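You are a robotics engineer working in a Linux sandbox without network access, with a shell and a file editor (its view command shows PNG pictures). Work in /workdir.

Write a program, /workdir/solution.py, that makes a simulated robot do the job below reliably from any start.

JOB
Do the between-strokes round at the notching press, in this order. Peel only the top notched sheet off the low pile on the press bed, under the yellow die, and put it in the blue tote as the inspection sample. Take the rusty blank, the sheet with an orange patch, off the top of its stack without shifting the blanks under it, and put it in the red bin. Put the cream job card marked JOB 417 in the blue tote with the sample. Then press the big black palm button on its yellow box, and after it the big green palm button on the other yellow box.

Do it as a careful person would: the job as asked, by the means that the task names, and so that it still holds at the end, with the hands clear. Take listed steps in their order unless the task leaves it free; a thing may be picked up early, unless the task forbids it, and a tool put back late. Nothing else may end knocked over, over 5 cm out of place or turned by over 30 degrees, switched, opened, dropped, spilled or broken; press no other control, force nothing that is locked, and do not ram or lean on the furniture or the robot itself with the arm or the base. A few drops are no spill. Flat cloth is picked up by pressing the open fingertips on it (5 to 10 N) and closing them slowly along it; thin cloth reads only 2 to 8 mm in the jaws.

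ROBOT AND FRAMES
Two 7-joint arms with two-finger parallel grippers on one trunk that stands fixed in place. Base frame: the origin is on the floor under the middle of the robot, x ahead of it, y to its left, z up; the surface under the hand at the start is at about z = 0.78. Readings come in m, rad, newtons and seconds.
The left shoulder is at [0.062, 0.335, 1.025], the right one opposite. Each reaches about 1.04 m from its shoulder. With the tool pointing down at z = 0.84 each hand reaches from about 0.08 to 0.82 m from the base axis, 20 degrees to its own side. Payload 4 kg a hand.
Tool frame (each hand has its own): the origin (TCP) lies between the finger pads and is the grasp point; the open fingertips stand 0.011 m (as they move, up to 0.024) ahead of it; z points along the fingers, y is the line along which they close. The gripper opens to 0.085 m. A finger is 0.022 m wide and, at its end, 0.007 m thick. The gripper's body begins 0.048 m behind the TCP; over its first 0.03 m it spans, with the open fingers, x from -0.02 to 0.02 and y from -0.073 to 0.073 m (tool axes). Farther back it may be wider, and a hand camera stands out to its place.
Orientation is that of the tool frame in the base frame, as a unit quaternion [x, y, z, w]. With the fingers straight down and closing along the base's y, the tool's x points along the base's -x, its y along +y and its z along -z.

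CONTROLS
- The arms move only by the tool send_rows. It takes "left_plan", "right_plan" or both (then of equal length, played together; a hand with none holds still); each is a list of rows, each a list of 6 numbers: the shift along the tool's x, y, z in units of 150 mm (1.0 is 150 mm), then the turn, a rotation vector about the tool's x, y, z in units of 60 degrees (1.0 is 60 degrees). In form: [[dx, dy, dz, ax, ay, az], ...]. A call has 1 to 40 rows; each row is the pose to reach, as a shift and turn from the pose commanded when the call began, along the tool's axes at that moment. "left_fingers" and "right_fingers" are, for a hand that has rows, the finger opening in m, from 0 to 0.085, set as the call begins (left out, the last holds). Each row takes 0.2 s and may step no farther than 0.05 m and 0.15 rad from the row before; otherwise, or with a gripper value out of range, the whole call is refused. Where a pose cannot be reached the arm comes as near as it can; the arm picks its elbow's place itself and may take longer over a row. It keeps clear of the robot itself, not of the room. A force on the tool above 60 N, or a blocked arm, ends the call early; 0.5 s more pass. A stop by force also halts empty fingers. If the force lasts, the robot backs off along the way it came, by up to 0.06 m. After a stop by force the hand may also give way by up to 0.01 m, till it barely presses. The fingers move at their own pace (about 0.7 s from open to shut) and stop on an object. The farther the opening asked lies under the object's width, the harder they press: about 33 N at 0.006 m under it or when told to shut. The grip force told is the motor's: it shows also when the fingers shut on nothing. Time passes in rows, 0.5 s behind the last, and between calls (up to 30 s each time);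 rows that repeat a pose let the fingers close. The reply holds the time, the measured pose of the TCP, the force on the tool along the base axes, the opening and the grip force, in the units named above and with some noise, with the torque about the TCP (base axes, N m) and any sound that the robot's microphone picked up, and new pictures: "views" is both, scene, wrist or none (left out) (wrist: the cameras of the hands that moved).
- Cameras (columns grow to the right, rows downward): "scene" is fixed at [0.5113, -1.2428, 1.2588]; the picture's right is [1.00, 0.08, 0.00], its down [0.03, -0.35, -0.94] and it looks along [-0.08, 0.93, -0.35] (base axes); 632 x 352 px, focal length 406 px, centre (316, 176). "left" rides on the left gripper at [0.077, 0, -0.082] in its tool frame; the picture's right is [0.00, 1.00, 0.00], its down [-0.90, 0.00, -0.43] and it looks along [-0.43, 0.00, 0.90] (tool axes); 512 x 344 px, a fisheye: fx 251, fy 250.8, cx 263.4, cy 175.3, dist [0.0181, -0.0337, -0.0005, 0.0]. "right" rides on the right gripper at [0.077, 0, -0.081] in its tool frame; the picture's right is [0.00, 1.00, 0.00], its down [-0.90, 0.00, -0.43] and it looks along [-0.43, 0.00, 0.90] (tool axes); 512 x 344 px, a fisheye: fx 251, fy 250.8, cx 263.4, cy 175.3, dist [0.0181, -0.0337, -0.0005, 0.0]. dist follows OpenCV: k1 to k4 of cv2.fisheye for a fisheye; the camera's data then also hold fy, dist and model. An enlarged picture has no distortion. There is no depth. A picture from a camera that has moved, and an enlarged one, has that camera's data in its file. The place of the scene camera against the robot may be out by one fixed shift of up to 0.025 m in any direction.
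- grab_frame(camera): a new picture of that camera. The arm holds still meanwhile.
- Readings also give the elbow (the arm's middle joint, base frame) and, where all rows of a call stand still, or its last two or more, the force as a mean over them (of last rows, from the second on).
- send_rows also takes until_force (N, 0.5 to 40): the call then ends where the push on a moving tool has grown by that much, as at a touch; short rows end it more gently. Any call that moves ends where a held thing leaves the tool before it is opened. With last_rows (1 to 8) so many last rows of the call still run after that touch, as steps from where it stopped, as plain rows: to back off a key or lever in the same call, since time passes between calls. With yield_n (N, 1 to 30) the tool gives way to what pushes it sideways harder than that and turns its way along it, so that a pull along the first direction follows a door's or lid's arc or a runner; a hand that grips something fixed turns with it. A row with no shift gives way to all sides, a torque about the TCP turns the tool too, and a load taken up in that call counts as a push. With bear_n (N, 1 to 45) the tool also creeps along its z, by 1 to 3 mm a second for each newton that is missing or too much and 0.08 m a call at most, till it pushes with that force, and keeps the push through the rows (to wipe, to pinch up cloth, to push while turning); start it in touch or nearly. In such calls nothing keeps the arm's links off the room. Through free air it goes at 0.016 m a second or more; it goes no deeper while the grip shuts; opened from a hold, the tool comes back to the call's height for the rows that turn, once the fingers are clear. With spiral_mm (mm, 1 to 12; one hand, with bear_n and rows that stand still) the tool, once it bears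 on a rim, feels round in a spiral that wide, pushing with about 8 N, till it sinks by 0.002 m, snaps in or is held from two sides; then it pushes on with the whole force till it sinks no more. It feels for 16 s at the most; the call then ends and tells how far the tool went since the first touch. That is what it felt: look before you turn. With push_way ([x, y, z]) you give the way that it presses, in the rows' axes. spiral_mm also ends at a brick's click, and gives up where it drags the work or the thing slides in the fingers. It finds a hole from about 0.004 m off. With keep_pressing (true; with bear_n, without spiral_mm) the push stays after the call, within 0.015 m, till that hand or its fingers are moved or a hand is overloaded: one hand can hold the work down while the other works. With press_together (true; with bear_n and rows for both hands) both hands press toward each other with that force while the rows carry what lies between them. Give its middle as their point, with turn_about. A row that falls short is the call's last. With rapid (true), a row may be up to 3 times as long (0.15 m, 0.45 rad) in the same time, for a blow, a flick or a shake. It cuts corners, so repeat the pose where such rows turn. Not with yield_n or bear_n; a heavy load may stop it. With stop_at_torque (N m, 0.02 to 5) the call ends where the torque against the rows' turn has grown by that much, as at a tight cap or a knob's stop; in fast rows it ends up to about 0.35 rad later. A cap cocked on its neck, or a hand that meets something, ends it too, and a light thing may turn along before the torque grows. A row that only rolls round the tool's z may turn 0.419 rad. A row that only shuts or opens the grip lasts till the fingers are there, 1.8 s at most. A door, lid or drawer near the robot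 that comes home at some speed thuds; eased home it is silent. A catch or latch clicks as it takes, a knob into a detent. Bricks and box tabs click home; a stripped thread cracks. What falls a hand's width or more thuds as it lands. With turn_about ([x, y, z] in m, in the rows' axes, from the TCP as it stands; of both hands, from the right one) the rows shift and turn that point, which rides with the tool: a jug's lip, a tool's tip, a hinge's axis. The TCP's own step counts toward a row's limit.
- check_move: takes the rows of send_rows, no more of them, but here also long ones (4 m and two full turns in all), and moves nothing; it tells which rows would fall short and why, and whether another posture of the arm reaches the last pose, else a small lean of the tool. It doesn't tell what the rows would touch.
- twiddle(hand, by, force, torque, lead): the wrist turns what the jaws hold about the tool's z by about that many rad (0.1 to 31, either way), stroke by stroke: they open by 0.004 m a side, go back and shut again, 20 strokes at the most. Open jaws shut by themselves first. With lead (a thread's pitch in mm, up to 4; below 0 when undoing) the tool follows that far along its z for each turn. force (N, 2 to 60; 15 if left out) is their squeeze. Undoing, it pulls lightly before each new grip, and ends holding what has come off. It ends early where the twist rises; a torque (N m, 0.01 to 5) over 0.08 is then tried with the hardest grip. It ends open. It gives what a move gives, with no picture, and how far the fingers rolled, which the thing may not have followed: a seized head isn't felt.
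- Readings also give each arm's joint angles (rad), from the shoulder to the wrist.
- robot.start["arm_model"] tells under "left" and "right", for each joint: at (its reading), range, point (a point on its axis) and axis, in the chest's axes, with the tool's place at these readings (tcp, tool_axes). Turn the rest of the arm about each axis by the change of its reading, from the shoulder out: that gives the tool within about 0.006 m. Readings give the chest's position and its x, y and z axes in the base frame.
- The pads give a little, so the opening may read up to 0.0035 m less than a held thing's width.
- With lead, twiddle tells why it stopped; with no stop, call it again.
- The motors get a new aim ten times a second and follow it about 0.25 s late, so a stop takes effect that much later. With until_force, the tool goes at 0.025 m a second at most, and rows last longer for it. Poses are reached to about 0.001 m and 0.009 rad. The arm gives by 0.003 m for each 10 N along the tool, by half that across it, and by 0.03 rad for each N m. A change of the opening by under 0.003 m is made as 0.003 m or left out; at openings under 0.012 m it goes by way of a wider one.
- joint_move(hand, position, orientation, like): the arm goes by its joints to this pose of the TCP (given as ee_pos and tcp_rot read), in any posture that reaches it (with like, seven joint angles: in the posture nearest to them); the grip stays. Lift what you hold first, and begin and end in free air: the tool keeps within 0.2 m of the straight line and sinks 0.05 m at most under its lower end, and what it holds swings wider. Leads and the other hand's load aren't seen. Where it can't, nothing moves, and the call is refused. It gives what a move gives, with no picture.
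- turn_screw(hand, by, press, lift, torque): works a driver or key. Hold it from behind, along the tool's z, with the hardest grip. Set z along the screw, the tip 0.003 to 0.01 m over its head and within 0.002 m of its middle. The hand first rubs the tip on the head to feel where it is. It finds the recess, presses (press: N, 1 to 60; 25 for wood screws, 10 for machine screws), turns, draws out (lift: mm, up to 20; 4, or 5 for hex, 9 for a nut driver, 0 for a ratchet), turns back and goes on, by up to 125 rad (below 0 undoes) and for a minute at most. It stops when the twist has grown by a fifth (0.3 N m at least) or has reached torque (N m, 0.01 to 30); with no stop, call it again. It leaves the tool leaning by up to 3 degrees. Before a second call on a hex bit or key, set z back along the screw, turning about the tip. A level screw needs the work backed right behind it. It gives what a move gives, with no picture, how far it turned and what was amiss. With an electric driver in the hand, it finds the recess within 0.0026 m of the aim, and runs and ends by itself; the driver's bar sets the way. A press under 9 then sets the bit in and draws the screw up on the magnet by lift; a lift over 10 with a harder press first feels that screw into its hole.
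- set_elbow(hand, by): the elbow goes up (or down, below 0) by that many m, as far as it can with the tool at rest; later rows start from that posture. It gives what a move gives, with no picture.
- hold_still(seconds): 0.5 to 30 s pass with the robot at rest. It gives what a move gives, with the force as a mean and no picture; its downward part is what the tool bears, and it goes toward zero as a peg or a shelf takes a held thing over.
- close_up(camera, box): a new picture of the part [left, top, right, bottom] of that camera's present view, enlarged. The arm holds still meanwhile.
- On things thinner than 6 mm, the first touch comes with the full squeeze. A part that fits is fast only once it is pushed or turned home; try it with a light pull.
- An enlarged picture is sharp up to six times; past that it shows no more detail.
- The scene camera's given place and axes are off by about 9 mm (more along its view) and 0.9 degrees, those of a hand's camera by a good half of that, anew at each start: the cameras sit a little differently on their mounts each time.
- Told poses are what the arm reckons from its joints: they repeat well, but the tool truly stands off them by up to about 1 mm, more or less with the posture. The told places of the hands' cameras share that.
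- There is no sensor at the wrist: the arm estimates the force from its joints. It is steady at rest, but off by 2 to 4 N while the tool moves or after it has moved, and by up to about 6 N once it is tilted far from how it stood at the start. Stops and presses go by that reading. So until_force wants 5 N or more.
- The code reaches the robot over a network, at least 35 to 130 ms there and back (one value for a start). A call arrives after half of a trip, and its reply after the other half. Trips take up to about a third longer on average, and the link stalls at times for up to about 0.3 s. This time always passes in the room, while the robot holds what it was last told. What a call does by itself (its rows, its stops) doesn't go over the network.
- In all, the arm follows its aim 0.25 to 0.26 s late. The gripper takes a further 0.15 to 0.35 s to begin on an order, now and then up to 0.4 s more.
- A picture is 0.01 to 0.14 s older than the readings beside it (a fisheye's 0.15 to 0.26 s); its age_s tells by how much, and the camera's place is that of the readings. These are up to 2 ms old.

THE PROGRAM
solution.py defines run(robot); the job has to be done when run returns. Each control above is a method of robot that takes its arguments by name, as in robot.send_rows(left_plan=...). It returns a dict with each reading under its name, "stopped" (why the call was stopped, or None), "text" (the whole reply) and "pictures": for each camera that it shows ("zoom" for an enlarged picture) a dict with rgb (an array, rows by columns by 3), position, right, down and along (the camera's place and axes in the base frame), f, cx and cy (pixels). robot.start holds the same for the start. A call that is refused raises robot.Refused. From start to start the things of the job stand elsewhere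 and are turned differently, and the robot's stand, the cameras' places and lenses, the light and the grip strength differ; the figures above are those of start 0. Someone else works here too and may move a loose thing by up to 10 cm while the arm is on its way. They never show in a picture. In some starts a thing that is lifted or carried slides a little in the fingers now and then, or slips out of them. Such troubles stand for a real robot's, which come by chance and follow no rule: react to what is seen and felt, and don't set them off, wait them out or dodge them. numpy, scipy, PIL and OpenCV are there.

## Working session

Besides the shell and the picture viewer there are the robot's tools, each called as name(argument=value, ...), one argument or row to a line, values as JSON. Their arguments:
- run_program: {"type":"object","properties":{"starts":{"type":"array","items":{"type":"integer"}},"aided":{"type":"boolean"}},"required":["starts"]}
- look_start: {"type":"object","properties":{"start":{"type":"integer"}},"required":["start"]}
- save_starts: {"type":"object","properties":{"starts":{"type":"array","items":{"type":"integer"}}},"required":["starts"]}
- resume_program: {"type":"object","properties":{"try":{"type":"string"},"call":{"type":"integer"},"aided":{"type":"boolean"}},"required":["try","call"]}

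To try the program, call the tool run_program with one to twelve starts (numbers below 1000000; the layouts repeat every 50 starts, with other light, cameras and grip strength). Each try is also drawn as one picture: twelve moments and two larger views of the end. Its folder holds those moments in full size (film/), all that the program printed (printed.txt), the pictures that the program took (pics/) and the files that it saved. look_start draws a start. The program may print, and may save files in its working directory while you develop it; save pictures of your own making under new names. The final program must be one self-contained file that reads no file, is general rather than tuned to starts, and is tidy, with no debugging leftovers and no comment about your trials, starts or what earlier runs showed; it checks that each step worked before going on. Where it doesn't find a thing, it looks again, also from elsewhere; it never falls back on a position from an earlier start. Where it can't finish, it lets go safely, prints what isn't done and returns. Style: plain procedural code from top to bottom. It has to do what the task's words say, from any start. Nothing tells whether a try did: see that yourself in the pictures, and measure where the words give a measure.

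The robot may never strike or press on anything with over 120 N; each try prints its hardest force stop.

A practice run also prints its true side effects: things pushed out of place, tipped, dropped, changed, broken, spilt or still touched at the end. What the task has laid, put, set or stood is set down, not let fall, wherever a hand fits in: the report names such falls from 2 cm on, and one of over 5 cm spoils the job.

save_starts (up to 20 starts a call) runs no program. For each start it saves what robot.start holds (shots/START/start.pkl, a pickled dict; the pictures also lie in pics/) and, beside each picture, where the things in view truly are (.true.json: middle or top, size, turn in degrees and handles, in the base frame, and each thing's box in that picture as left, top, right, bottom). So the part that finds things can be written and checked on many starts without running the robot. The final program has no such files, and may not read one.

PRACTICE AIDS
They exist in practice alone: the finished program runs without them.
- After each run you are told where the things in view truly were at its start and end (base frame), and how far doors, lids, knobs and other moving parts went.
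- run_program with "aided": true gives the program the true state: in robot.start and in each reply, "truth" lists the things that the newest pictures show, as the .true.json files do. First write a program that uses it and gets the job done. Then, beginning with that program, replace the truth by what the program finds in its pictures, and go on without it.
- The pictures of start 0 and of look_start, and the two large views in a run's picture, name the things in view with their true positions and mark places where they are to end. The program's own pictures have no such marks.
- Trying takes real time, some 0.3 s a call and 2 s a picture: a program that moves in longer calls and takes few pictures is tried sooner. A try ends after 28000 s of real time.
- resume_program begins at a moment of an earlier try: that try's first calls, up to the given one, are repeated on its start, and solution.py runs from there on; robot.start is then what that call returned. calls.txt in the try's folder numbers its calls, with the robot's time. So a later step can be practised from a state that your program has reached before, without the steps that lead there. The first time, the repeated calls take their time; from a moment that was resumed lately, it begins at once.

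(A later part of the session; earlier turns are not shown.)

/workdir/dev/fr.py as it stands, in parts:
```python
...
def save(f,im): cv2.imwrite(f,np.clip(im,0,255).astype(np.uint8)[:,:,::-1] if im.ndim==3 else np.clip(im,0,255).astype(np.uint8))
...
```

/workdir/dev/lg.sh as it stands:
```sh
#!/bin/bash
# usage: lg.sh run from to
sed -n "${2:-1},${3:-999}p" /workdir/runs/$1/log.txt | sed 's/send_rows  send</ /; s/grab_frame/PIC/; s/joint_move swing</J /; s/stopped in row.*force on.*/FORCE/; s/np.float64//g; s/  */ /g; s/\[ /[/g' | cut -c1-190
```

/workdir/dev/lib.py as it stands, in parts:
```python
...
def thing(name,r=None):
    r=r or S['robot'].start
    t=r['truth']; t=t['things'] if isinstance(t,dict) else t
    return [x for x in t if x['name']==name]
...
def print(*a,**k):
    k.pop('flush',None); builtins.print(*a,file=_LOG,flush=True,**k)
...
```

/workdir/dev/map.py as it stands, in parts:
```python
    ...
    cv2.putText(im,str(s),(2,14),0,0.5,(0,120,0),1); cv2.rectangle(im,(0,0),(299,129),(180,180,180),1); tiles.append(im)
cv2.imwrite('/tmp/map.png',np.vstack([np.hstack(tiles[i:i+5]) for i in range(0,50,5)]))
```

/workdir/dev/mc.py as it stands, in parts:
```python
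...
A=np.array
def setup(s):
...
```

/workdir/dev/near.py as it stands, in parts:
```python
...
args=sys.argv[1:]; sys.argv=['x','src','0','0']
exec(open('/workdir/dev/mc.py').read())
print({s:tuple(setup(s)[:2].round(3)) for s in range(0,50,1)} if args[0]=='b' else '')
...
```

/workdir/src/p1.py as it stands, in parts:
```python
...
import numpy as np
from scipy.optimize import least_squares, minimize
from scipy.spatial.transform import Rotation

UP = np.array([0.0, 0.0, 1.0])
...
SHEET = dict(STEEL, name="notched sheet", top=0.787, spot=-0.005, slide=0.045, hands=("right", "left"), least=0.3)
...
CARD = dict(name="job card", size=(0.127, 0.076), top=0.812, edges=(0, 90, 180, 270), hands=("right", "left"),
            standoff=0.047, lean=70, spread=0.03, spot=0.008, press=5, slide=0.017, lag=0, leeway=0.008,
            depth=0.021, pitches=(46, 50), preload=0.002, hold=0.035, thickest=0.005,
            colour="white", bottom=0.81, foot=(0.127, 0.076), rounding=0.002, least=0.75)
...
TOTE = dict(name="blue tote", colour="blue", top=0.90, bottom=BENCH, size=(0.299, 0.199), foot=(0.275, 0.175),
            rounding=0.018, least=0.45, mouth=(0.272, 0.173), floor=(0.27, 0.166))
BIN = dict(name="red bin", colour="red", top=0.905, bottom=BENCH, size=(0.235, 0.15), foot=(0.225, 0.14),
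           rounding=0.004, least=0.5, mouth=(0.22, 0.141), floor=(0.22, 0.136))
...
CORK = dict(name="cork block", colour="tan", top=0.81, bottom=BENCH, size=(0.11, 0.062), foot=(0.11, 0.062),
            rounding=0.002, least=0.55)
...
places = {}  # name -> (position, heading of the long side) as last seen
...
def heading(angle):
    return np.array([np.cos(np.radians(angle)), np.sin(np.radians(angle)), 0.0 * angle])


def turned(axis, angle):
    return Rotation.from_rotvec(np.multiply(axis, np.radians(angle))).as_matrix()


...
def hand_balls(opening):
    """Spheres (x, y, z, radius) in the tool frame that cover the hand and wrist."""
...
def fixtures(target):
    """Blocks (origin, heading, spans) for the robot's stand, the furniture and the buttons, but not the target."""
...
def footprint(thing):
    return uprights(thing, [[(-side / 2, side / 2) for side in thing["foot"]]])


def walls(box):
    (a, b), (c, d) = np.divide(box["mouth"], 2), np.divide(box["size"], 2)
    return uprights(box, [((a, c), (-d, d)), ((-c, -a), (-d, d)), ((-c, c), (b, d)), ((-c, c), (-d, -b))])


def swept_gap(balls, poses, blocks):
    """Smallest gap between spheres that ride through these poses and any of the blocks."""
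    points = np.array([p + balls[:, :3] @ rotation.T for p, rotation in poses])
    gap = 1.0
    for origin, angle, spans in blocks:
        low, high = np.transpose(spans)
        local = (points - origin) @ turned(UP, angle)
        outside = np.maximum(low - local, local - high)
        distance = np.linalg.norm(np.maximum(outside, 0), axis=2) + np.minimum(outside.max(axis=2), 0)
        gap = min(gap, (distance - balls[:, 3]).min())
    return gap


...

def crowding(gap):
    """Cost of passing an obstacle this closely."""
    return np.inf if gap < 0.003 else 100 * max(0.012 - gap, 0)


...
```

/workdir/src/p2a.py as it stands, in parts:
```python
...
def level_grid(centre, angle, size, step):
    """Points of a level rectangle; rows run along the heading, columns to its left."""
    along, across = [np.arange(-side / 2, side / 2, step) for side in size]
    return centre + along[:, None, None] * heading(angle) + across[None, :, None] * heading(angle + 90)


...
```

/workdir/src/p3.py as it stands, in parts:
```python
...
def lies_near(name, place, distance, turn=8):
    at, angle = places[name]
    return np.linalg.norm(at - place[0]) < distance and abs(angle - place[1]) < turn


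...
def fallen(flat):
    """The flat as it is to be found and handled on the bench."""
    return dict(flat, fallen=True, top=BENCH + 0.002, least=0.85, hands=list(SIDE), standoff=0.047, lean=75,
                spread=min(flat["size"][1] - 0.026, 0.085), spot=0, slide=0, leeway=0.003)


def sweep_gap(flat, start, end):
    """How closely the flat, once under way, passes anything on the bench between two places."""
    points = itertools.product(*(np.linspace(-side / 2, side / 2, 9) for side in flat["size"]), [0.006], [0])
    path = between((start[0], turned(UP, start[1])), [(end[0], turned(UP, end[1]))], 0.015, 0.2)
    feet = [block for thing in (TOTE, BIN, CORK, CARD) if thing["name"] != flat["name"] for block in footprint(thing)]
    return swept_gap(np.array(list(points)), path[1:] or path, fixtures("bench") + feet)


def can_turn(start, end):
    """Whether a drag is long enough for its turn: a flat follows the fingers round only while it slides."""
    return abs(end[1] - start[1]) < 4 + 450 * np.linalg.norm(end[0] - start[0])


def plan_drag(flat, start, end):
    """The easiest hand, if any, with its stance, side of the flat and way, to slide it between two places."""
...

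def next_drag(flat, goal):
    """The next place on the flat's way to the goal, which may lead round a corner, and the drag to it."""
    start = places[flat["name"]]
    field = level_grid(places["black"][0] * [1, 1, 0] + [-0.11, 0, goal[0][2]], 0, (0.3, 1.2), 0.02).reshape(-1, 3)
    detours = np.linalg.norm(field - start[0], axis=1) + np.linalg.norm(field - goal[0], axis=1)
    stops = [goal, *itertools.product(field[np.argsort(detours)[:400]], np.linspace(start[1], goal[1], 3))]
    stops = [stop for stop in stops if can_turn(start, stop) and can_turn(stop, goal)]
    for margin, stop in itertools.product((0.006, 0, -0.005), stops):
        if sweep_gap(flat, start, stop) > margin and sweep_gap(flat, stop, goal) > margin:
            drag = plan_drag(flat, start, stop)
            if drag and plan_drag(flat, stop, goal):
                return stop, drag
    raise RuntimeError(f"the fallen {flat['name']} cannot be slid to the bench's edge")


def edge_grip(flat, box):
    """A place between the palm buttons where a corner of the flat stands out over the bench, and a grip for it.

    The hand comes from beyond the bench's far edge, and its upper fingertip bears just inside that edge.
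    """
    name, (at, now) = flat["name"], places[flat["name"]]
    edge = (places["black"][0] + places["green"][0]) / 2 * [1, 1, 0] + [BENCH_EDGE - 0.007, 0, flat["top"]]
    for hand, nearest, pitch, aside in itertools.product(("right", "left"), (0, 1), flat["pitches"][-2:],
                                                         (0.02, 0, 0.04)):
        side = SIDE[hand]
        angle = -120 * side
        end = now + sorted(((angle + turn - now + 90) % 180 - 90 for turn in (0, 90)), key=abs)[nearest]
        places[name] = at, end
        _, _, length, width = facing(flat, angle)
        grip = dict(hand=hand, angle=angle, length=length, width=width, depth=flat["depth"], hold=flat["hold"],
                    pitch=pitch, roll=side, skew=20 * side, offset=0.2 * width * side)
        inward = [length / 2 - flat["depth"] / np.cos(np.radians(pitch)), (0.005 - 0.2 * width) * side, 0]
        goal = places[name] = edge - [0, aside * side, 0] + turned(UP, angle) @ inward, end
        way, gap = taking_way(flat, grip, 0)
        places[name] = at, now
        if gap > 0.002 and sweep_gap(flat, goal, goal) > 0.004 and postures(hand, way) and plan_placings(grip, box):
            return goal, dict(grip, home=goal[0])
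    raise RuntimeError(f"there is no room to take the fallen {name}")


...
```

run_program(
  starts=[158,150,175,177,152,176,153,168],
  aided=true,
)

```text
start 158: the program ran to its end; ended at 710 s after 264 calls; force stops 0; side effects: none; picture: runs/082_start158/film.png
truly, at the start (base frame, m): notched sheet middle [0.819, -0.153, 0.787], turned -77.0 degrees; dispatch tote middle [0.356, -0.516, 0.84], turned 82.0 degrees; rusty blank middle [0.702, 0.284, 0.88], turned -90.0 degrees; reject bin middle [0.314, -0.056, 0.842], turned -176.0 degrees; job card middle [0.3, -0.262, 0.811], turned -90.0 degrees; black palm button middle [0.535, 0.03, 0.849], slid to -0.0 (shut 0.0, open 0.006); green palm button middle [0.535, -0.35, 0.849], slid to -0.0 (shut 0.0, open 0.006); sanding block middle [0.3, -0.262, 0.795], turned -90.0 degrees; counter reset button middle [0.515, 0.205, 0.852], slid to -0.0 (shut 0.0, open 0.005); mode selector middle [0.53, 0.3, 0.854], turned to 0.0 degrees (shut 0.0, open 60.0); steel blank middle [0.702, 0.284, 0.879], turned -91.0 degrees; steel blank middle [0.702, 0.284, 0.879], turned -91.0 degrees; steel blank middle [0.702, 0.284, 0.878], turned -91.0 degrees
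truly, at the end (base frame, m): notched sheet middle [0.65, -0.166, 0.783], turned 26.0 degrees; dispatch tote middle [0.356, -0.516, 0.84], turned 82.0 degrees; rusty blank middle [0.702, 0.284, 0.88], turned -90.0 degrees; reject bin middle [0.314, -0.056, 0.842], turned -176.0 degrees; job card middle [0.3, -0.262, 0.811], turned -90.0 degrees; black palm button middle [0.535, 0.03, 0.849], slid to -0.0 (shut 0.0, open 0.006); green palm button middle [0.535, -0.35, 0.849], slid to -0.0 (shut 0.0, open 0.006); big spanner middle [0.255, 0.724, 0.785], turned -88.0 degrees; marker pen middle [0.35, 0.7, 0.789], turned -82.0 degrees; sanding block middle [0.3, -0.262, 0.795], turned -90.0 degrees
truly, parts that move: black palm button slides from 0 (shut) to 6 (open) mm: -0 at the start, -0 to -0 on the way, -0 at the end; green palm button slides from 0 (shut) to 6 (open) mm: -0 at the start, -0 to -0 on the way, -0 at the end; counter reset button slides from 0 (shut) to 5 (open) mm: -0 at the start, -0 to -0 on the way, -0 at the end; mode selector turns from 0 (shut) to 60 (open) degrees: 0 at the start, 0 to 0 on the way, 0 at the end; stop button slides from 0 (shut) to 5 (open) mm: -0 at the start, -0 to -0 on the way, -0 at the end; start button slides from 0 (shut) to 5 (open) mm: -0 at the start, -0 to -0 on the way, -0 at the end; emergency stop knob slides from 0 (shut) to 8 (open) mm: 0 at the start, 0 to 0 on the way, 0 at the end; mains isolator turns from 0 (shut) to 90 (open) degrees: 90 at the start, 90 to 90 on the way, 90 at the end
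FAILED the notched sheet was not found
The round is done.

start 150: the program ran to its end; ended at 321 s after 124 calls; force stops 0; side effects: notched was dropped, not set down; notched sheet was let fall 24 cm into its place; picture: runs/082_start150/film.png
truly, at the start (base frame, m): notched sheet middle [0.869, -0.153, 0.787], turned -77.0 degrees; dispatch tote middle [0.415, -0.668, 0.84], turned 27.0 degrees; rusty blank middle [0.752, 0.284, 0.88], turned -90.0 degrees; reject bin middle [0.361, -0.059, 0.842], turned 71.0 degrees; job card middle [0.35, -0.267, 0.811], turned -90.0 degrees; black palm button middle [0.585, 0.03, 0.849], slid to -0.0 (shut 0.0, open 0.006); green palm button middle [0.585, -0.35, 0.849], slid to -0.0 (shut 0.0, open 0.006); counter reset button middle [0.565, 0.205, 0.852], slid to -0.0 (shut 0.0, open 0.005); sanding block middle [0.35, -0.267, 0.795], turned -90.0 degrees; mode selector middle [0.58, 0.3, 0.854], turned to 0.0 degrees (shut 0.0, open 60.0)
truly, at the end (base frame, m): notched sheet middle [0.497, -0.459, 0.78], turned 175.0 degrees; dispatch tote middle [0.415, -0.668, 0.84], turned 27.0 degrees; rusty blank middle [0.752, 0.284, 0.88], turned -90.0 degrees; reject bin middle [0.361, -0.059, 0.843], turned 71.0 degrees; job card middle [0.35, -0.267, 0.811], turned -90.0 degrees; black palm button middle [0.585, 0.03, 0.849], slid to -0.0 (shut 0.0, open 0.006); green palm button middle [0.585, -0.35, 0.849], slid to -0.0 (shut 0.0, open 0.006); big spanner middle [0.305, 0.724, 0.785], turned -88.0 degrees; marker pen middle [0.4, 0.7, 0.789], turned -82.0 degrees; mains isolator middle [0.48, -0.83, 0.863], turned to 90.0 degrees (shut 0.0, open 90.0)
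truly, parts that move: black palm button slides from 0 (shut) to 6 (open) mm: -0 at the start, -0 to -0 on the way, -0 at the end; green palm button slides from 0 (shut) to 6 (open) mm: -0 at the start, -0 to -0 on the way, -0 at the end; counter reset button slides from 0 (shut) to 5 (open) mm: -0 at the start, -0 to -0 on the way, -0 at the end; mode selector turns from 0 (shut) to 60 (open) degrees: 0 at the start, 0 to 0 on the way, 0 at the end; stop button slides from 0 (shut) to 5 (open) mm: -0 at the start, -0 to -0 on the way, -0 at the end; start button slides from 0 (shut) to 5 (open) mm: -0 at the start, -0 to -0 on the way, -0 at the end; emergency stop knob slides from 0 (shut) to 8 (open) mm: 0 at the start, 0 to 0 on the way, 0 at the end; mains isolator turns from 0 (shut) to 90 (open) degrees: 90 at the start, 90 to 90 on the way, 90 at the end
FAILED the fallen notched sheet cannot be slid to the bench's edge
The round is done.

start 175: the program ran to its end; ended at 270 s after 108 calls; force stops 0; side effects: notched is still touched; job card is still touched; notched was dropped, not set down; notched sheet was let fall 26 cm into its place; picture: runs/082_start175/film.png
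truly, at the start (base frame, m): notched sheet middle [0.819, -0.153, 0.787], turned -77.0 degrees; dispatch tote middle [0.34, -0.318, 0.84], turned 167.0 degrees; rusty blank middle [0.702, 0.284, 0.88], turned -90.0 degrees; reject bin middle [0.377, 0.136, 0.843], turned 24.0 degrees; job card middle [0.343, -0.09, 0.811], turned -90.0 degrees; black palm button middle [0.535, 0.03, 0.849], slid to -0.0 (shut 0.0, open 0.006); green palm button middle [0.535, -0.35, 0.849], slid to -0.0 (shut 0.0, open 0.006); counter reset button middle [0.515, 0.205, 0.852], slid to -0.0 (shut 0.0, open 0.005); mode selector middle [0.53, 0.3, 0.854], turned to 0.0 degrees (shut 0.0, open 60.0)
truly, at the end (base frame, m): notched sheet middle [0.462, -0.125, 0.796], turned -68.0 degrees; dispatch tote middle [0.34, -0.319, 0.84], turned 167.0 degrees; rusty blank middle [0.702, 0.284, 0.88], turned -90.0 degrees; reject bin middle [0.377, 0.136, 0.843], turned 24.0 degrees; job card middle [0.09, -0.1, 0.741], turned 91.0 degrees; black palm button middle [0.535, 0.03, 0.849], slid to -0.0 (shut 0.0, open 0.006); green palm button middle [0.535, -0.35, 0.849], slid to -0.0 (shut 0.0, open 0.006); sanding block middle [0.342, -0.09, 0.795], turned -90.0 degrees; counter reset button middle [0.515, 0.205, 0.852], slid to -0.0 (shut 0.0, open 0.005); notched sheet middle [0.807, -0.147, 0.781], turned -82.0 degrees; notched sheet middle [0.809, -0.145, 0.78], turned -83.0 degrees; notched sheet middle [0.81, -0.148, 0.783], turned -81.0 degrees; notched sheet middle [0.811, -0.144, 0.782], turned -84.0 degrees; notched sheet middle [0.811, -0.146, 0.783], turned -82.0 degrees; notched sheet middle [0.812, -0.149, 0.784], turned -80.0 degrees; notched sheet middle [0.814, -0.147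, 0.785], turned -81.0 degrees
truly, parts that move: black palm button slides from 0 (shut) to 6 (open) mm: -0 at the start, -0 to -0 on the way, -0 at the end; green palm button slides from 0 (shut) to 6 (open) mm: -0 at the start, -0 to -0 on the way, -0 at the end; counter reset button slides from 0 (shut) to 5 (open) mm: -0 at the start, -0 to -0 on the way, -0 at the end; mode selector turns from 0 (shut) to 60 (open) degrees: 0 at the start, 0 to 0 on the way, 0 at the end; stop button slides from 0 (shut) to 5 (open) mm: -0 at the start, -0 to -0 on the way, -0 at the end; start button slides from 0 (shut) to 5 (open) mm: -0 at the start, -0 to -0 on the way, -0 at the end; emergency stop knob slides from 0 (shut) to 8 (open) mm: 0 at the start, 0 to 0 on the way, 0 at the end; mains isolator turns from 0 (shut) to 90 (open) degrees: 90 at the start, 90 to 90 on the way, 90 at the end
FAILED the right hand met something on its way down
The round is done.

start 177: the program ran to its end; ended at 381 s after 152 calls; force stops 0; side effects: none; picture: runs/082_start177/film.png
truly, at the start (base frame, m): notched sheet middle [0.819, -0.203, 0.787], turned -77.0 degrees; dispatch tote middle [0.344, -0.24, 0.84], turned -106.0 degrees; rusty blank middle [0.702, 0.234, 0.88], turned -90.0 degrees; reject bin middle [0.29, 0.331, 0.842], turned 0.0 degrees; job card middle [0.3, 0.039, 0.811], turned -90.0 degrees; black palm button middle [0.535, -0.02, 0.849], slid to -0.0 (shut 0.0, open 0.006); green palm button middle [0.535, -0.4, 0.849], slid to -0.0 (shut 0.0, open 0.006); counter reset button middle [0.515, 0.155, 0.852], slid to -0.0 (shut 0.0, open 0.005); mode selector middle [0.53, 0.25, 0.854], turned to 0.0 degrees (shut 0.0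, open 60.0); sanding block middle [0.3, 0.039, 0.795], turned -90.0 degrees; stop button middle [0.52, 0.315, 0.852], slid to -0.0 (shut 0.0, open 0.005); start button middle [0.52, 0.365, 0.852], slid to -0.0 (shut 0.0, open 0.005); mains isolator middle [0.43, -0.88, 0.863], turned to 90.0 degrees (shut 0.0, open 90.0)
truly, at the end (base frame, m): notched sheet middle [0.345, -0.281, 0.784], turned -105.0 degrees; dispatch tote middle [0.344, -0.24, 0.84], turned -106.0 degrees; rusty blank middle [0.702, 0.234, 0.88], turned -90.0 degrees; reject bin middle [0.29, 0.331, 0.842], turned 0.0 degrees; job card middle [0.3, 0.039, 0.811], turned -90.0 degrees; black palm button middle [0.535, -0.02, 0.849], slid to -0.0 (shut 0.0, open 0.006); green palm button middle [0.535, -0.4, 0.849], slid to -0.0 (shut 0.0, open 0.006); big spanner middle [0.255, 0.674, 0.785], turned -88.0 degrees; marker pen middle [0.35, 0.65, 0.789], turned -82.0 degrees
truly, parts that move: black palm button slides from 0 (shut) to 6 (open) mm: -0 at the start, -0 to -0 on the way, -0 at the end; green palm button slides from 0 (shut) to 6 (open) mm: -0 at the start, -0 to -0 on the way, -0 at the end; counter reset button slides from 0 (shut) to 5 (open) mm: -0 at the start, -0 to -0 on the way, -0 at the end; mode selector turns from 0 (shut) to 60 (open) degrees: 0 at the start, 0 to 0 on the way, 0 at the end; stop button slides from 0 (shut) to 5 (open) mm: -0 at the start, -0 to -0 on the way, -0 at the end; start button slides from 0 (shut) to 5 (open) mm: -0 at the start, -0 to -0 on the way, -0 at the end; mains isolator turns from 0 (shut) to 90 (open) degrees: 90 at the start, 90 to 90 on the way, 90 at the end; emergency stop knob slides from 0 (shut) to 8 (open) mm: 0 at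 the start, 0 to 0 on the way, 0 at the end
RECOVERED
The round is done.

start 152: the program ran to its end; ended at 236 s after 92 calls; force stops 0; side effects: none; picture: runs/082_start152/film.png
truly, at the start (base frame, m): notched sheet middle [0.819, -0.203, 0.787], turned -77.0 degrees; dispatch tote middle [0.374, -0.329, 0.84], turned 85.0 degrees; rusty blank middle [0.702, 0.234, 0.88], turned -90.0 degrees; reject bin middle [0.333, 0.248, 0.842], turned 3.0 degrees; job card middle [0.3, -0.071, 0.811], turned -90.0 degrees; black palm button middle [0.535, -0.02, 0.849], slid to -0.0 (shut 0.0, open 0.006); green palm button middle [0.535, -0.4, 0.849], slid to -0.0 (shut 0.0, open 0.006); counter reset button middle [0.515, 0.155, 0.852], slid to -0.0 (shut 0.0, open 0.005); sanding block middle [0.3, -0.071, 0.795], turned -90.0 degrees; mode selector middle [0.53, 0.25, 0.854], turned to 0.0 degrees (shut 0.0, open 60.0); stop button middle [0.52, 0.315, 0.852], slid to -0.0 (shut 0.0, open 0.005); start button middle [0.52, 0.365, 0.852], slid to -0.0 (shut 0.0, open 0.005)
truly, at the end (base frame, m): notched sheet middle [0.43, -0.08, 0.78], turned 96.0 degrees; dispatch tote middle [0.373, -0.33, 0.84], turned 85.0 degrees; rusty blank middle [0.702, 0.234, 0.88], turned -90.0 degrees; reject bin middle [0.333, 0.248, 0.842], turned 3.0 degrees; job card middle [0.3, -0.071, 0.811], turned -90.0 degrees; black palm button middle [0.535, -0.02, 0.849], slid to -0.0 (shut 0.0, open 0.006); green palm button middle [0.535, -0.4, 0.849], slid to -0.0 (shut 0.0, open 0.006); counter reset button middle [0.515, 0.155, 0.852], slid to -0.0 (shut 0.0, open 0.005); sanding block middle [0.3, -0.071, 0.795], turned -90.0 degrees;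 mains isolator middle [0.43, -0.88, 0.863], turned to 90.0 degrees (shut 0.0, open 90.0); mode selector middle [0.53, 0.25, 0.854], turned to 0.0 degrees (shut 0.0, open 60.0)
truly, parts that move: black palm button slides from 0 (shut) to 6 (open) mm: -0 at the start, -0 to -0 on the way, -0 at the end; green palm button slides from 0 (shut) to 6 (open) mm: -0 at the start, -0 to -0 on the way, -0 at the end; counter reset button slides from 0 (shut) to 5 (open) mm: -0 at the start, -0 to -0 on the way, -0 at the end; mode selector turns from 0 (shut) to 60 (open) degrees: 0 at the start, 0 to 0 on the way, 0 at the end; stop button slides from 0 (shut) to 5 (open) mm: -0 at the start, -0 to -0 on the way, -0 at the end; start button slides from 0 (shut) to 5 (open) mm: -0 at the start, -0 to -0 on the way, -0 at the end; emergency stop knob slides from 0 (shut) to 8 (open) mm: 0 at the start, 0 to 0 on the way, 0 at the end; mains isolator turns from 0 (shut) to 90 (open) degrees: 90 at the start, 90 to 90 on the way, 90 at the end
FAILED the fallen notched sheet cannot be slid to the bench's edge
The round is done.

start 176: the program ran to its end; ended at 239 s after 93 calls; force stops 0; side effects: notched was dropped, not set down; notched sheet was let fall 29 cm into its place; picture: runs/082_start176/film.png
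truly, at the start (base frame, m): notched sheet middle [0.819, -0.153, 0.787], turned -77.0 degrees; dispatch tote middle [0.368, -0.332, 0.84], turned 97.0 degrees; rusty blank middle [0.702, 0.284, 0.88], turned -90.0 degrees; reject bin middle [0.368, 0.278, 0.842], turned 7.0 degrees; job card middle [0.3, -0.011, 0.811], turned -90.0 degrees; black palm button middle [0.535, 0.03, 0.849], slid to -0.0 (shut 0.0, open 0.006); green palm button middle [0.535, -0.35, 0.849], slid to -0.0 (shut 0.0, open 0.006); counter reset button middle [0.515, 0.205, 0.852], slid to -0.0 (shut 0.0, open 0.005); mode selector middle [0.53, 0.3, 0.854], turned to 0.0 degrees (shut 0.0, open 60.0); stop button middle [0.52, 0.365, 0.852], slid to -0.0 (shut 0.0, open 0.005); sanding block middle [0.3, -0.011, 0.795], turned -90.0 degrees; steel blank middle [0.702, 0.284, 0.879], turned -91.0 degrees; steel blank middle [0.702, 0.284, 0.879], turned -91.0 degrees; steel blank middle [0.702, 0.284, 0.878], turned -91.0 degrees; steel blank middle [0.703, 0.284, 0.877], turned -91.0 degrees; steel blank middle [0.701, 0.285, 0.875], turned -92.0 degrees
truly, at the end (base frame, m): notched sheet middle [0.477, -0.145, 0.78], turned -38.0 degrees; dispatch tote middle [0.367, -0.333, 0.84], turned 98.0 degrees; rusty blank middle [0.702, 0.284, 0.88], turned -90.0 degrees; reject bin middle [0.368, 0.278, 0.842], turned 7.0 degrees; job card middle [0.3, -0.011, 0.811], turned -90.0 degrees; black palm button middle [0.535, 0.03, 0.849], slid to -0.0 (shut 0.0, open 0.006); green palm button middle [0.535, -0.35, 0.849], slid to -0.0 (shut 0.0, open 0.006); sanding block middle [0.3, -0.011, 0.795], turned -90.0 degrees; mains isolator middle [0.43, -0.83, 0.863], turned to 90.0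 degrees (shut 0.0, open 90.0); counter reset button middle [0.515, 0.205, 0.852], slid to -0.0 (shut 0.0, open 0.005)
truly, parts that move: black palm button slides from 0 (shut) to 6 (open) mm: -0 at the start, -0 to -0 on the way, -0 at the end; green palm button slides from 0 (shut) to 6 (open) mm: -0 at the start, -0 to -0 on the way, -0 at the end; counter reset button slides from 0 (shut) to 5 (open) mm: -0 at the start, -0 to -0 on the way, -0 at the end; mode selector turns from 0 (shut) to 60 (open) degrees: 0 at the start, 0 to 0 on the way, 0 at the end; stop button slides from 0 (shut) to 5 (open) mm: -0 at the start, -0 to -0 on the way, -0 at the end; start button slides from 0 (shut) to 5 (open) mm: -0 at the start, -0 to -0 on the way, -0 at the end; emergency stop knob slides from 0 (shut) to 8 (open) mm: 0 at the start, 0 to 0 on the way, 0 at the end; mains isolator turns from 0 (shut) to 90 (open) degrees: 90 at the start, 90 to 90 on the way, 90 at the end
FAILED the fallen notched sheet cannot be slid to the bench's edge
The round is done.

start 153: the program ran to its end; ended at 385 s after 150 calls; force stops 0; side effects: none; picture: runs/082_start153/film.png
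truly, at the start (base frame, m): notched sheet middle [0.819, -0.203, 0.787], turned -77.0 degrees; dispatch tote middle [0.391, -0.385, 0.84], turned -90.0 degrees; rusty blank middle [0.702, 0.234, 0.88], turned -90.0 degrees; reject bin middle [0.374, 0.365, 0.842], turned 176.0 degrees; job card middle [0.3, -0.029, 0.811], turned -90.0 degrees; black palm button middle [0.535, -0.02, 0.849], slid to -0.0 (shut 0.0, open 0.006); green palm button middle [0.535, -0.4, 0.849], slid to -0.0 (shut 0.0, open 0.006); counter reset button middle [0.515, 0.155, 0.852], slid to -0.0 (shut 0.0, open 0.005); mode selector middle [0.53, 0.25, 0.854], turned to 0.0 degrees (shut 0.0, open 60.0); stop button middle [0.52, 0.315, 0.852], slid to -0.0 (shut 0.0, open 0.005); start button middle [0.52, 0.365, 0.852], slid to -0.0 (shut 0.0, open 0.005); steel blank middle [0.702, 0.234, 0.879], turned -91.0 degrees; steel blank middle [0.702, 0.234, 0.879], turned -91.0 degrees; steel blank middle [0.701, 0.235, 0.875], turned -92.0 degrees; steel blank middle [0.702, 0.236, 0.876], turned -91.0 degrees; strapped blank bundle middle [0.703, 0.236, 0.859], turned -92.0 degrees
truly, at the end (base frame, m): notched sheet middle [0.408, -0.404, 0.784], turned -91.0 degrees; dispatch tote middle [0.391, -0.385, 0.84], turned -90.0 degrees; rusty blank middle [0.702, 0.234, 0.88], turned -90.0 degrees; reject bin middle [0.374, 0.365, 0.842], turned 176.0 degrees; job card middle [0.3, -0.029, 0.811], turned -90.0 degrees; black palm button middle [0.535, -0.02, 0.849], slid to -0.0 (shut 0.0, open 0.006); green palm button middle [0.535, -0.4, 0.849], slid to -0.0 (shut 0.0, open 0.006); big spanner middle [0.255, 0.674, 0.785], turned -88.0 degrees; marker pen middle [0.35, 0.65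, 0.789], turned -82.0 degrees
truly, parts that move: black palm button slides from 0 (shut) to 6 (open) mm: -0 at the start, -0 to -0 on the way, -0 at the end; green palm button slides from 0 (shut) to 6 (open) mm: -0 at the start, -0 to -0 on the way, -0 at the end; counter reset button slides from 0 (shut) to 5 (open) mm: -0 at the start, -0 to -0 on the way, -0 at the end; mode selector turns from 0 (shut) to 60 (open) degrees: 0 at the start, 0 to 0 on the way, 0 at the end; stop button slides from 0 (shut) to 5 (open) mm: -0 at the start, -0 to -0 on the way, -0 at the end; start button slides from 0 (shut) to 5 (open) mm: -0 at the start, -0 to -0 on the way, -0 at the end; emergency stop knob slides from 0 (shut) to 8 (open) mm: 0 at the start, 0 to 0 on the way, 0 at the end; mains isolator turns from 0 (shut) to 90 (open) degrees: 90 at the start, 90 to 90 on the way, 90 at the end
RECOVERED
The round is done.

start 168: the program ran to its end; ended at 615 s after 234 calls; force stops 0; side effects: none; picture: runs/082_start168/film.png
truly, at the start (base frame, m): notched sheet middle [0.819, -0.203, 0.787], turned -77.0 degrees; dispatch tote middle [0.344, -0.536, 0.84], turned -75.0 degrees; rusty blank middle [0.702, 0.234, 0.88], turned -90.0 degrees; reject bin middle [0.272, -0.035, 0.842], turned 177.0 degrees; job card middle [0.3, -0.232, 0.811], turned -90.0 degrees; black palm button middle [0.535, -0.02, 0.849], slid to -0.0 (shut 0.0, open 0.006); green palm button middle [0.535, -0.4, 0.849], slid to -0.0 (shut 0.0, open 0.006); counter reset button middle [0.515, 0.155, 0.852], slid to -0.0 (shut 0.0, open 0.005); mode selector middle [0.53, 0.25, 0.854], turned to 0.0 degrees (shut 0.0, open 60.0); sanding block middle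 [0.3, -0.232, 0.795], turned -90.0 degrees; steel blank middle [0.702, 0.234, 0.879], turned -91.0 degrees; steel blank middle [0.702, 0.234, 0.879], turned -91.0 degrees; steel blank middle [0.702, 0.234, 0.878], turned -91.0 degrees; stop button middle [0.52, 0.315, 0.852], slid to -0.0 (shut 0.0, open 0.005); steel blank middle [0.701, 0.235, 0.875], turned -92.0 degrees; steel blank middle [0.702, 0.236, 0.876], turned -91.0 degrees
truly, at the end (base frame, m): notched sheet middle [0.349, -0.497, 0.784], turned -75.0 degrees; dispatch tote middle [0.344, -0.536, 0.84], turned -75.0 degrees; rusty blank middle [0.702, 0.234, 0.88], turned -90.0 degrees; reject bin middle [0.272, -0.035, 0.842], turned 177.0 degrees; job card middle [0.3, -0.232, 0.811], turned -90.0 degrees; black palm button middle [0.535, -0.02, 0.849], slid to -0.0 (shut 0.0, open 0.006); green palm button middle [0.535, -0.4, 0.849], slid to -0.0 (shut 0.0, open 0.006); big spanner middle [0.255, 0.674, 0.785], turned -88.0 degrees; marker pen middle [0.35, 0.65, 0.789], turned -82.0 degrees
truly, parts that move: black palm button slides from 0 (shut) to 6 (open) mm: -0 at the start, -0 to -0 on the way, -0 at the end; green palm button slides from 0 (shut) to 6 (open) mm: -0 at the start, -0 to -0 on the way, -0 at the end; counter reset button slides from 0 (shut) to 5 (open) mm: -0 at the start, -0 to -0 on the way, -0 at the end; mode selector turns from 0 (shut) to 60 (open) degrees: 0 at the start, 0 to 0 on the way, 0 at the end; stop button slides from 0 (shut) to 5 (open) mm: -0 at the start, -0 to -0 on the way, -0 at the end; start button slides from 0 (shut) to 5 (open) mm: -0 at the start, -0 to -0 on the way, -0 at the end; emergency stop knob slides from 0 (shut) to 8 (open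) mm: 0 at the start, 0 to 0 on the way, 0 at the end; shank nut turns from 0 (shut) to 360 (open) degrees: 0 at the start, 0 to 0 on the way, 0 at the end
RECOVERED
The round is done.
```

```bash
cd /workdir; n=$(grep -n "^DROP" runs/082_start158/log.txt | cut -d: -f1); dev/lg.sh 082_start158 $n 999 | grep -E "FETCH|TRUE|pinch_up|STRAY|EDGES|FAILED|DROP|ERR notched" | cut -c1-170 | head -90
```

```text
DROP notched sheet [0.4502 -0.1719 1.1308]
 TRUE notched sheet [0.817, -0.15, 0.786] -78.0 tilt 0
 ERR notched sheet [-26.3 -8.4] 1.0
EDGES [6.7568 0.4351 1.1069 1.314 ]
 ERR notched sheet [-10.9 3.3] -4.0
STRAY [0. 4.7574 0. 0.2604]
 TRUE notched sheet [0.539, -0.109, 0.782] -95.0 tilt 179
STRAY [3.7727 4.2473 0.0382 0.2444]
STRAY [0.038 5.2435 3.2576 0.3153]
STRAY [4.6001 -0.2695 4.6931 0.3665]
STRAY [5.3616 4.5568 4.165 5.5665]
 ERR notched sheet [0.9 1.4] -1.0
FETCH (array([0.5399, -0.1076, 0.782 ]), 84.0) (array([0.5717, -0.1302, 0.782 ]), 120.0) (array([0.5355, -0.147 , 0.782 ]), (102.0)) right 0 75 0.085 right
 ERR notched sheet [-281.5 3. ] 0.0
 TRUE notched sheet [0.537, -0.141, 0.78] -89.0 tilt 180
STRAY [4.8258 5.8909 4.7532 4.9771]
 ERR notched sheet [0.7 2.4] 2.0
FETCH (array([0.5377, -0.1386, 0.782 ]), (93.0)) (array([0.5717, -0.1302, 0.782 ]), 120.0) (array([0.5555, -0.167 , 0.782 ]), (106.5)) right 270 75 0.085 right
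 ERR notched sheet [-261.5 -17. ] 4.5
 TRUE notched sheet [0.552, -0.165, 0.78] -81.0 tilt 180
STRAY [4.9157 5.865 5.0515 5.8014]
 ERR notched sheet [0.6 2.4] 0.0
FETCH (array([0.5526, -0.1626, 0.782 ]), (99.0)) (array([0.5717, -0.1302, 0.782 ]), 120.0) (array([0.5555, -0.147 , 0.782 ]), (109.5)) right 270 75 0.085 right
 ERR notched sheet [-261.5 3. ] 7.5
 TRUE notched sheet [0.555, -0.152, 0.78] -76.0 tilt 180
STRAY [4.4504 6.0406 4.5717 4.6608]
 ERR notched sheet [1. 1.9] -2.0
FETCH (array([0.556 , -0.1501, 0.782 ]), (102.0)) (array([0.5717, -0.1302, 0.782 ]), 120.0) (array([0.5555, -0.127 , 0.782 ]), (111.0)) right 270 75 0.085 right
 ERR notched sheet [-261.5 23. ] 9.0
 TRUE notched sheet [0.556, -0.135, 0.78] -72.0 tilt 180
STRAY [4.7013 6.2003 5.5859 5.1667]
 ERR notched sheet [0.3 2.4] 0.0
FETCH (array([0.5563, -0.1326, 0.782 ]), (108.0)) (array([0.5717, -0.1302, 0.782 ]), 120.0) (array([0.5555, -0.147 , 0.782 ]), (108.0)) right 270 75 0.085 right
 ERR notched sheet [-261.5 3. ] 6.0
 TRUE notched sheet [0.554, -0.147, 0.78] -73.0 tilt 180
STRAY [4.7984 6.2751 5.0234 5.5016]
 ERR notched sheet [1.1 1.9] 1.0
FETCH (array([0.5551, -0.1451, 0.782 ]), (108.0)) (array([0.5717, -0.1302, 0.782 ]), 120.0) (array([0.5717, -0.1302, 0.782 ]), 120.0) right 270 75 0.085 right
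 ERR notched sheet [-245.3 19.8] 18.0
 TRUE notched sheet [0.57, -0.135, 0.78] -66.0 tilt 180
STRAY [4.9382 5.8272 5.5902 4.163 ]
 ERR notched sheet [0.3 2.6] 0.0
FETCH (array([0.5703, -0.1324, 0.782 ]), (114.0)) (array([0.5717, -0.1302, 0.782 ]), 120.0) (array([0.5555, -0.147 , 0.782 ]), (114.0)) right 270 75 0.085 right
 ERR notched sheet [-261.5 3. ] 12.0
 TRUE notched sheet [0.557, -0.147, 0.78] -66.0 tilt 180
STRAY [4.5518 6.3334 5.5838 5.0292]
 ERR notched sheet [0.3 2.4] 0.0
FETCH (array([0.5573, -0.1446, 0.782 ]), (114.0)) (array([0.5717, -0.1302, 0.782 ]), 120.0) (array([0.5717, -0.1302, 0.782 ]), 120.0) right 270 75 0.085 right
 ERR notched sheet [-245.3 19.8] 18.0
 TRUE notched sheet [0.571, -0.135, 0.78] -63.0 tilt 180
STRAY [4.759 6.0794 5.2238 4.9229]
 ERR notched sheet [0.7 2. ] 0.0
 TRUE notched sheet [0.817, -0.15, 0.786] -78.0 tilt 0
 ERR notched sheet [-244.7 16.5] 15.0
EDGES [6.3357 0. 4.3747 4.1302]
 ERR notched sheet [-244.7 16.5] 15.0
 ERR notched sheet [-245.2 18.8] 17.4
EDGES [6.1482 0. 4.3996 4.1151]
 ERR notched sheet [-245.1 18.7] 15.4
199 491.9 r move<pinch_up [0.6382 -0.2154 0.8228] F [-2.1 -3.1 2.6] w 0.0464 0.0 
200 493.7 r move<pinch_up [0.6254 -0.1885 0.7913] F [-1.5 -2.7 0.7] w 0.0464 0.0 
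202 497.0 r pinch_up<transfer [0.6256 -0.1893 0.7816] F [-3.9 -1.2 13.3] w 0.0475 5.6 
203 498.8 r pinch_up<transfer [0.6265 -0.1905 0.787 ] F [-0.8 -4.4 20.1] w 0.0313 38.5 
204 502.8 r pinch_up<transfer [0.5986 -0.1417 0.9183] F [0.4 -3.1 2.7] w 0.0008 33.5 
 ERR notched sheet [-168.1 -13.9] 16.0
EDGES [6.6646 5.353 2.1059 4.7946]
 ERR notched sheet [-168. -13.9] 15.0
STRAY [0.8176 0.7938 5.3464 5.6434]
 TRUE notched sheet [0.65, -0.166, 0.783] 26.0 tilt 179
STRAY [4.0455 4.0905 0.0713 0.1745]
STRAY [0.0294 5.1396 3.2163 0.3235]
STRAY [0.4462 4.9512 -0.0605 3.5725]
STRAY [0.31 3.7608 0.2799 3.7818]
STRAY [-0.3484 5.3085 3.9383 0.0397]
STRAY [4.3431 -0.5281 4.0531 0.123 ]
STRAY [-0.0686 4.8508 0.7142 4.5292]
STRAY [4.608 -0.5035 0.3145 4.2557]
STRAY [-0.2627 4.8337 4.0498 0.4154]
STRAY [2.4858 4.0554 0.0614 5.1253]
STRAY [4.4228 4.4887 4.1834 0.471 ]
STRAY [4.4087 0.6997 0.2196 3.6549]
STRAY [1.0087 4.5475 4.3814 0.2321]
STRAY [5.0465 0.223 0. 4.799 ]
STRAY [3.8531 0.5654 3.8126 4.7306]
STRAY [4.634 0.9348 4.0607 4.5778]
STRAY [4.9895 1.7038 4.0578 0.6093]
FAILED the notched sheet was not found
```

```bash
cd /workdir; grep -n "^20[3-9]\|^21[0-4]\|TROUBLE" runs/082_start158/log.txt | tail -14 | sed 's/  */ /g' | cut -c1-190; python - <<'E'
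from PIL import Image
import glob
fs=sorted(glob.glob('runs/082_start158/pics/*.png'))
print([f.split('/')[-1] for f in fs[-22:]])
fs=[fs[-20],fs[-19],fs[-17]]
W=Image.new('RGB',(512*3,344))
for i,f in enumerate(fs): W.paste(Image.open(f),(512*(i%3),344*(i//3)))
W.save('/tmp/m.png')
E
```

```text
277:203 498.8 r send_rows send<pinch_up<transfer [ 0.6265 -0.1905 0.787 ] F [-0.8 -4.4 20.1] w 0.0313 38.5 
278:204 502.8 r send_rows send<pinch_up<transfer [ 0.5986 -0.1417 0.9183] F [ 0.4 -3.1 2.7] w 0.0008 33.5 
280:205 505.8 r send_rows send<move<rise [ 0.4594 -0.1406 1.1243] F [ 1. -1.7 1.4] w 0.0 32.3 the held thing left the tool heard: thud
281:TROUBLE the right hand did not arrive (stopped in row 13 (right hand): the held thing left the tool; the commanded pose is now the measured one)
282:206 512.5 r joint_move joints_to<travel<find_again [ 0.5504 -0.2509 1.1305] F [ 0.7 -2. 0.2] w 0.0 32.3 [ 0.1 0.2 -0. 1.5 0. 1.1 1.9] 
283:207 514.9 r send_rows send<move<find_again [ 0.6414 -0.2502 0.8913] F [-0.7 -1.3 0.1] w 0.0853 0.1 
284:209 516.0 r grab_frame look<find_again<transfer [ 0.6415 -0.2501 0.892 ] F [-0.5 -1.1 0. ] w 0.0853 0.0 
288:211 518.5 r grab_frame look<fetch<transfer [ 0.6415 -0.2501 0.8919] F [-0.4 -1.1 -0.1] w 0.0853 0.1 
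290:212 526.0 r send_rows send<move<rise [ 0.5491 -0.2505 1.1298] F [ 0.1 -2.9 0.4] w 0.0853 0.1 
291:213 532.2 r joint_move joints_to<travel<use_only [ 0.2498 -0.6598 1.1803] F [ 0.6 -1.3 0.2] w 0.0853 0.2 [-0.6 0. 0.5 1.4 -0. 1.5 0. ] 
['219_right.png', '224_right.png', '232_right.png', '244_right.png', '246_right.png', '251_left.png', '254_left.png', '257_left.png', '261_left.png', '264_left.png', '267_left.png', '271_left.png', '274_left.png', '277_left.png', '282_right.png', '285_right.png', '288_right.png', '292_right.png', '295_right.png', '298_right.png', '302_right.png', '305_right.png']
```

View /tmp/m.png

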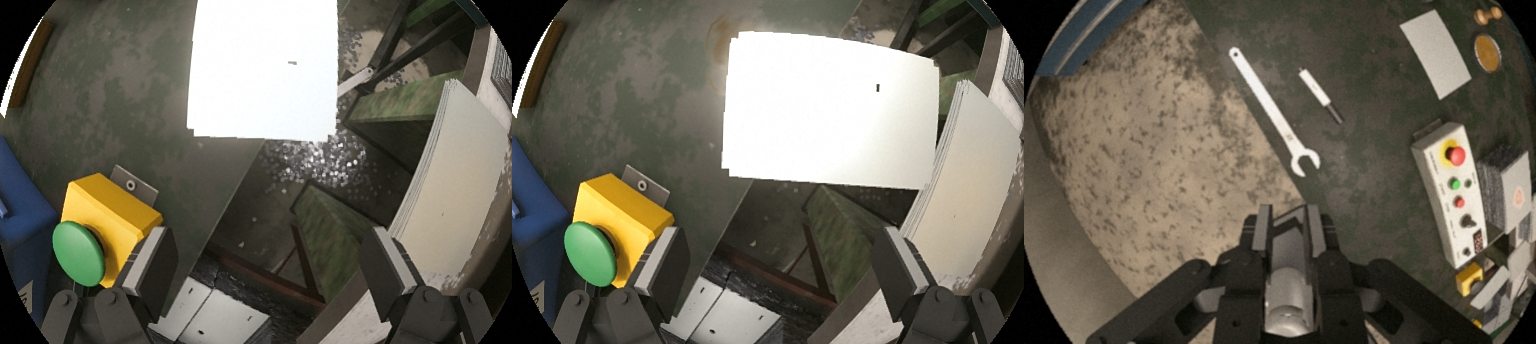

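```bash
cd /workdir; cp -r src backup/src_082; python - <<'E'
p='src/p1.py'; s=open(p).read()
old=s[s.index('def swept_gap(balls, poses, blocks):'):s.index('def crowding(gap):')]
new='''def distances(points, blocks):
    """How far each point lies outside the nearest of the blocks; below zero inside one."""
    nearest = 1.0
    for origin, angle, spans in blocks:
        low, high = np.transpose(spans)
        local = (points - origin) @ turned(UP, angle)
        outside = np.maximum(low - local, local - high)
        distance = np.linalg.norm(np.maximum(outside, 0), axis=-1) + np.minimum(outside.max(axis=-1), 0)
        nearest = np.minimum(nearest, distance)
    return nearest


def clearance(poses, opening, loaded=False, target=None):
    """Smallest gap between the hand at these poses, loaded or not, and any obstacle but its target."""
    balls = np.vstack([hand_balls(opening)] + [(0, 0, 0.04, 0.13)] * loaded)
    points = np.array([p + balls[:, :3] @ rotation.T for p, rotation in poses])
    return (distances(points, fixtures(target) + footprint(CORK) + walls(TOTE) + walls(BIN)) - balls[:, 3]).min()


'''
s=s.replace(old,new).replace("from scipy.optimize import least_squares, minimize\n","from scipy.ndimage import map_coordinates, minimum_filter\nfrom scipy.optimize import least_squares\n")
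open(p,'w').write(s)
p='src/p3.py'; s=open(p).read()
old=s[s.index('def sweep_gap(flat, start, end):'):s.index('def can_turn(')]
new='''def room_for(flat, centres, angles):
    """How far the flat keeps from anything on the bench when it lies at these places with these headings."""
    feet = [block for thing in (TOTE, BIN, CORK, CARD) if thing["name"] != flat["name"] for block in footprint(thing)]
    rim = np.array([point for point in itertools.product(np.linspace(-0.5, 0.5, 13), repeat=2) if 0.5 in np.abs(point)])
    along, across = (rim * flat["size"]).T[..., None]
    outlines = along * heading(angles).T[..., None, :] + across * heading(angles + 90).T[..., None, :]
    return distances(centres[..., None, :] + outlines + 0.006 * UP, fixtures("bench") + feet).min(axis=-1)


def sweep_gap(flat, start, end):
    """How closely the flat, once under way, passes anything on the bench between two places."""
    count = int(np.linalg.norm(end[0] - start[0]) / 0.012) + 1
    return room_for(flat, *(np.linspace(last, first, count, endpoint=False) for first, last in zip(start, end))).min()


'''
s=s.replace(old,new)
old=s[s.index('def next_drag(flat, goal):'):s.index('def edge_grip(flat, box):')]
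new='''def waypoints(flat, start, goal):
    """Places from which the flat can be slid to the goal more easily than from the start, the easiest first.

    The effort spreads out from the goal over a grid of places and headings; narrow passages add to it.
    """
    middle = np.array([places["black"][0][0] - 0.11, (start[0][1] + goal[0][1]) / 2, flat["top"]])
    field = level_grid(middle, 0, (0.34, abs(start[0][1] - goal[0][1]) + 0.2), 0.01)
    angles = goal[1] + np.arange(-120, 121, 4)
    gaps = np.stack([room_for(flat, field, angle) for angle in angles], -1)
    toll = 1 + 200 * np.maximum(0.012 - gaps, 0) + 1000 * (gaps < -0.005)
    first, last = [(*np.unravel_index(np.linalg.norm(field - at, axis=2).argmin(), field.shape[:2]),
                    np.abs(angles - angle).argmin()) for at, angle in (start, goal)]
    effort, steps = np.full(toll.shape, np.inf), np.ones((3, 3, 3))
    effort[last] = steps[1, 1] = 0
    for _ in range(120):
        effort = np.minimum(effort, toll + minimum_filter(effort, footprint=steps, mode="constant", cval=np.inf))
    cells = np.argwhere(effort < min(effort[first] - toll[first], 1000))
    return [(field[i, j], angles[k]) for i, j, k in cells[np.argsort(effort[tuple(cells.T)])]]


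def next_drag(flat, goal):
    """The next place on the flat's way to the goal, and the drag to it."""
    start = places[flat["name"]]
    stops = [stop for stop in [goal] + waypoints(flat, start, goal)
             if can_turn(start, stop) and (stop is goal or np.linalg.norm(stop[0] - start[0]) > 0.02)]
    gaps = [sweep_gap(flat, start, stop) for stop in stops[:3000]]
    for margin in (0.006, 0, -0.005):
        for stop in [stop for stop, gap in zip(stops, gaps) if gap > margin][:60:3]:
            drag = plan_drag(flat, start, stop)
            if drag:
                return stop, drag
    raise RuntimeError(f"the fallen {flat['name']} cannot be slid to the bench's edge")


'''
s=s.replace(old,new)
open(p,'w').write(s)
E
sed -i 's/from scipy.ndimage import map_coordinates, minimum_filter/from scipy.ndimage import minimum_filter/' src/p1.py; grep -n "minimize" src/p[123]*.py
cat > dev/diag.py <<'E'
import sys
args=sys.argv[1:]; sys.argv=['x','src','0','0']
exec(open('/workdir/dev/mc.py').read())
tiles=[]
for spec in args:
    s,x,y,a=map(float,spec.split(','))
    b=setup(int(s)); flat=fallen(SHEET); start=places[flat['name']]=(A([x,y,0.782]),a)
    im=np.full((450,700,3),255,np.uint8)
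    px=lambda p:(int(350-(p[1]-b[1]+0.27)*1000),int(130-(p[0]-b[0])*1000))
    def rect(o,a,sp,col):
        c=[o+turned(UP,a)@[x,y,0] for x,y in ((sp[0][0],sp[1][0]),(sp[0][1],sp[1][0]),(sp[0][1],sp[1][1]),(sp[0][0],sp[1][1]))]
        cv2.polylines(im,[np.array([px(p) for p in c])],True,col,1)
    for o,a,sp in fixtures(None)+footprint(TOTE)+footprint(BIN)+footprint(CARD): rect(o,a,sp,(0,0,0))
    half=[(-v/2,v/2) for v in flat['size']]
    rect(*start,half,(0,0,255))
    try:
        goal,grip=edge_grip(flat,TOTE); rect(*goal,half,(0,160,0)); print(spec,'goal',goal)
        for i in range(10):
            if lies_near(flat['name'],goal,0.02,4): break
            t0=time.time(); now=places[flat['name']]; stop,drag=next_drag(flat,goal)
            print('   ',stop[0],stop[1],'gap %.3f'%sweep_gap(flat,now,stop),drag[0],drag[1]['lean'],drag[1]['spread'],drag[2],'%.0fs'%(time.time()-t0),flush=True)
            places[flat['name']]=stop; rect(*stop,half,(255,100,0))
    except RuntimeError as e: print(spec,e)
    tiles.append(im)
tiles+=[np.zeros_like(im)]*(len(tiles)%2)
cv2.imwrite('/tmp/map.png',np.vstack([np.hstack(tiles[i:i+2]) for i in range(0,len(tiles),2)]))
E
python dev/diag.py 0,0.497,-0.459,175 2,0.43,-0.08,96 26,0.477,-0.145,-38 8,0.467,-0.13,-77 8,0.54,-0.108,84 3,0.40,-0.10,90
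```

```text
[]
0,0.497,-0.459,175 goal (array([ 0.625, -0.145,  0.782]), 210.0)
0,0.497,-0.459,175 the fallen notched sheet cannot be slid to the bench's edge
2,0.43,-0.08,96 goal (array([ 0.571, -0.183,  0.782]), 120.0)
    [ 0.425 -0.053  0.782] 104.0 gap 0.008 right 75 0.085 270 15s
    [ 0.435 -0.083  0.782] 116.0 gap 0.003 right 75 0.085 270 18s
    [ 0.465 -0.103  0.782] 136.0 gap -0.005 right 75 0.085 270 15s
2,0.43,-0.08,96 the fallen notched sheet cannot be slid to the bench's edge
26,0.477,-0.145,-38 goal (array([ 0.571, -0.133,  0.782]), -60.0)
26,0.477,-0.145,-38 the fallen notched sheet cannot be slid to the bench's edge
8,0.467,-0.13,-77 goal (array([ 0.571, -0.133,  0.782]), -60.0)
    [ 0.545 -0.163  0.782] -60.0 gap 0.006 right 88 0.085 90 9s
    [ 0.571 -0.133  0.782] -60.0 gap 0.009 right 75 0.085 90 7s
8,0.54,-0.108,84 goal (array([ 0.571, -0.133,  0.782]), 120.0)
    [ 0.545 -0.153  0.782] 108.0 gap 0.002 right 75 0.085 0 8s
    [ 0.571 -0.133  0.782] 120.0 gap 0.009 right 75 0.085 0 6s
3,0.40,-0.10,90 goal (array([ 0.571, -0.183,  0.782]), 120.0)
    [ 0.435 -0.103  0.782] 104.0 gap 0.006 right 75 0.085 270 16s
    [ 0.445 -0.123  0.782] 116.0 gap 0.010 right 75 0.085 0 13s
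    [ 0.475 -0.133  0.782] 132.0 gap 0.006 right 75 0.085 0 12s
    [ 0.505 -0.173  0.782] 140.0 gap 0.007 right 88 0.085 270 10s
    [ 0.555 -0.203  0.782] 124.0 gap 0.007 right 62 0.085 90 7s
    [ 0.571 -0.183  0.782] 120.0 gap 0.009 right 88 0.085 270 6s
```

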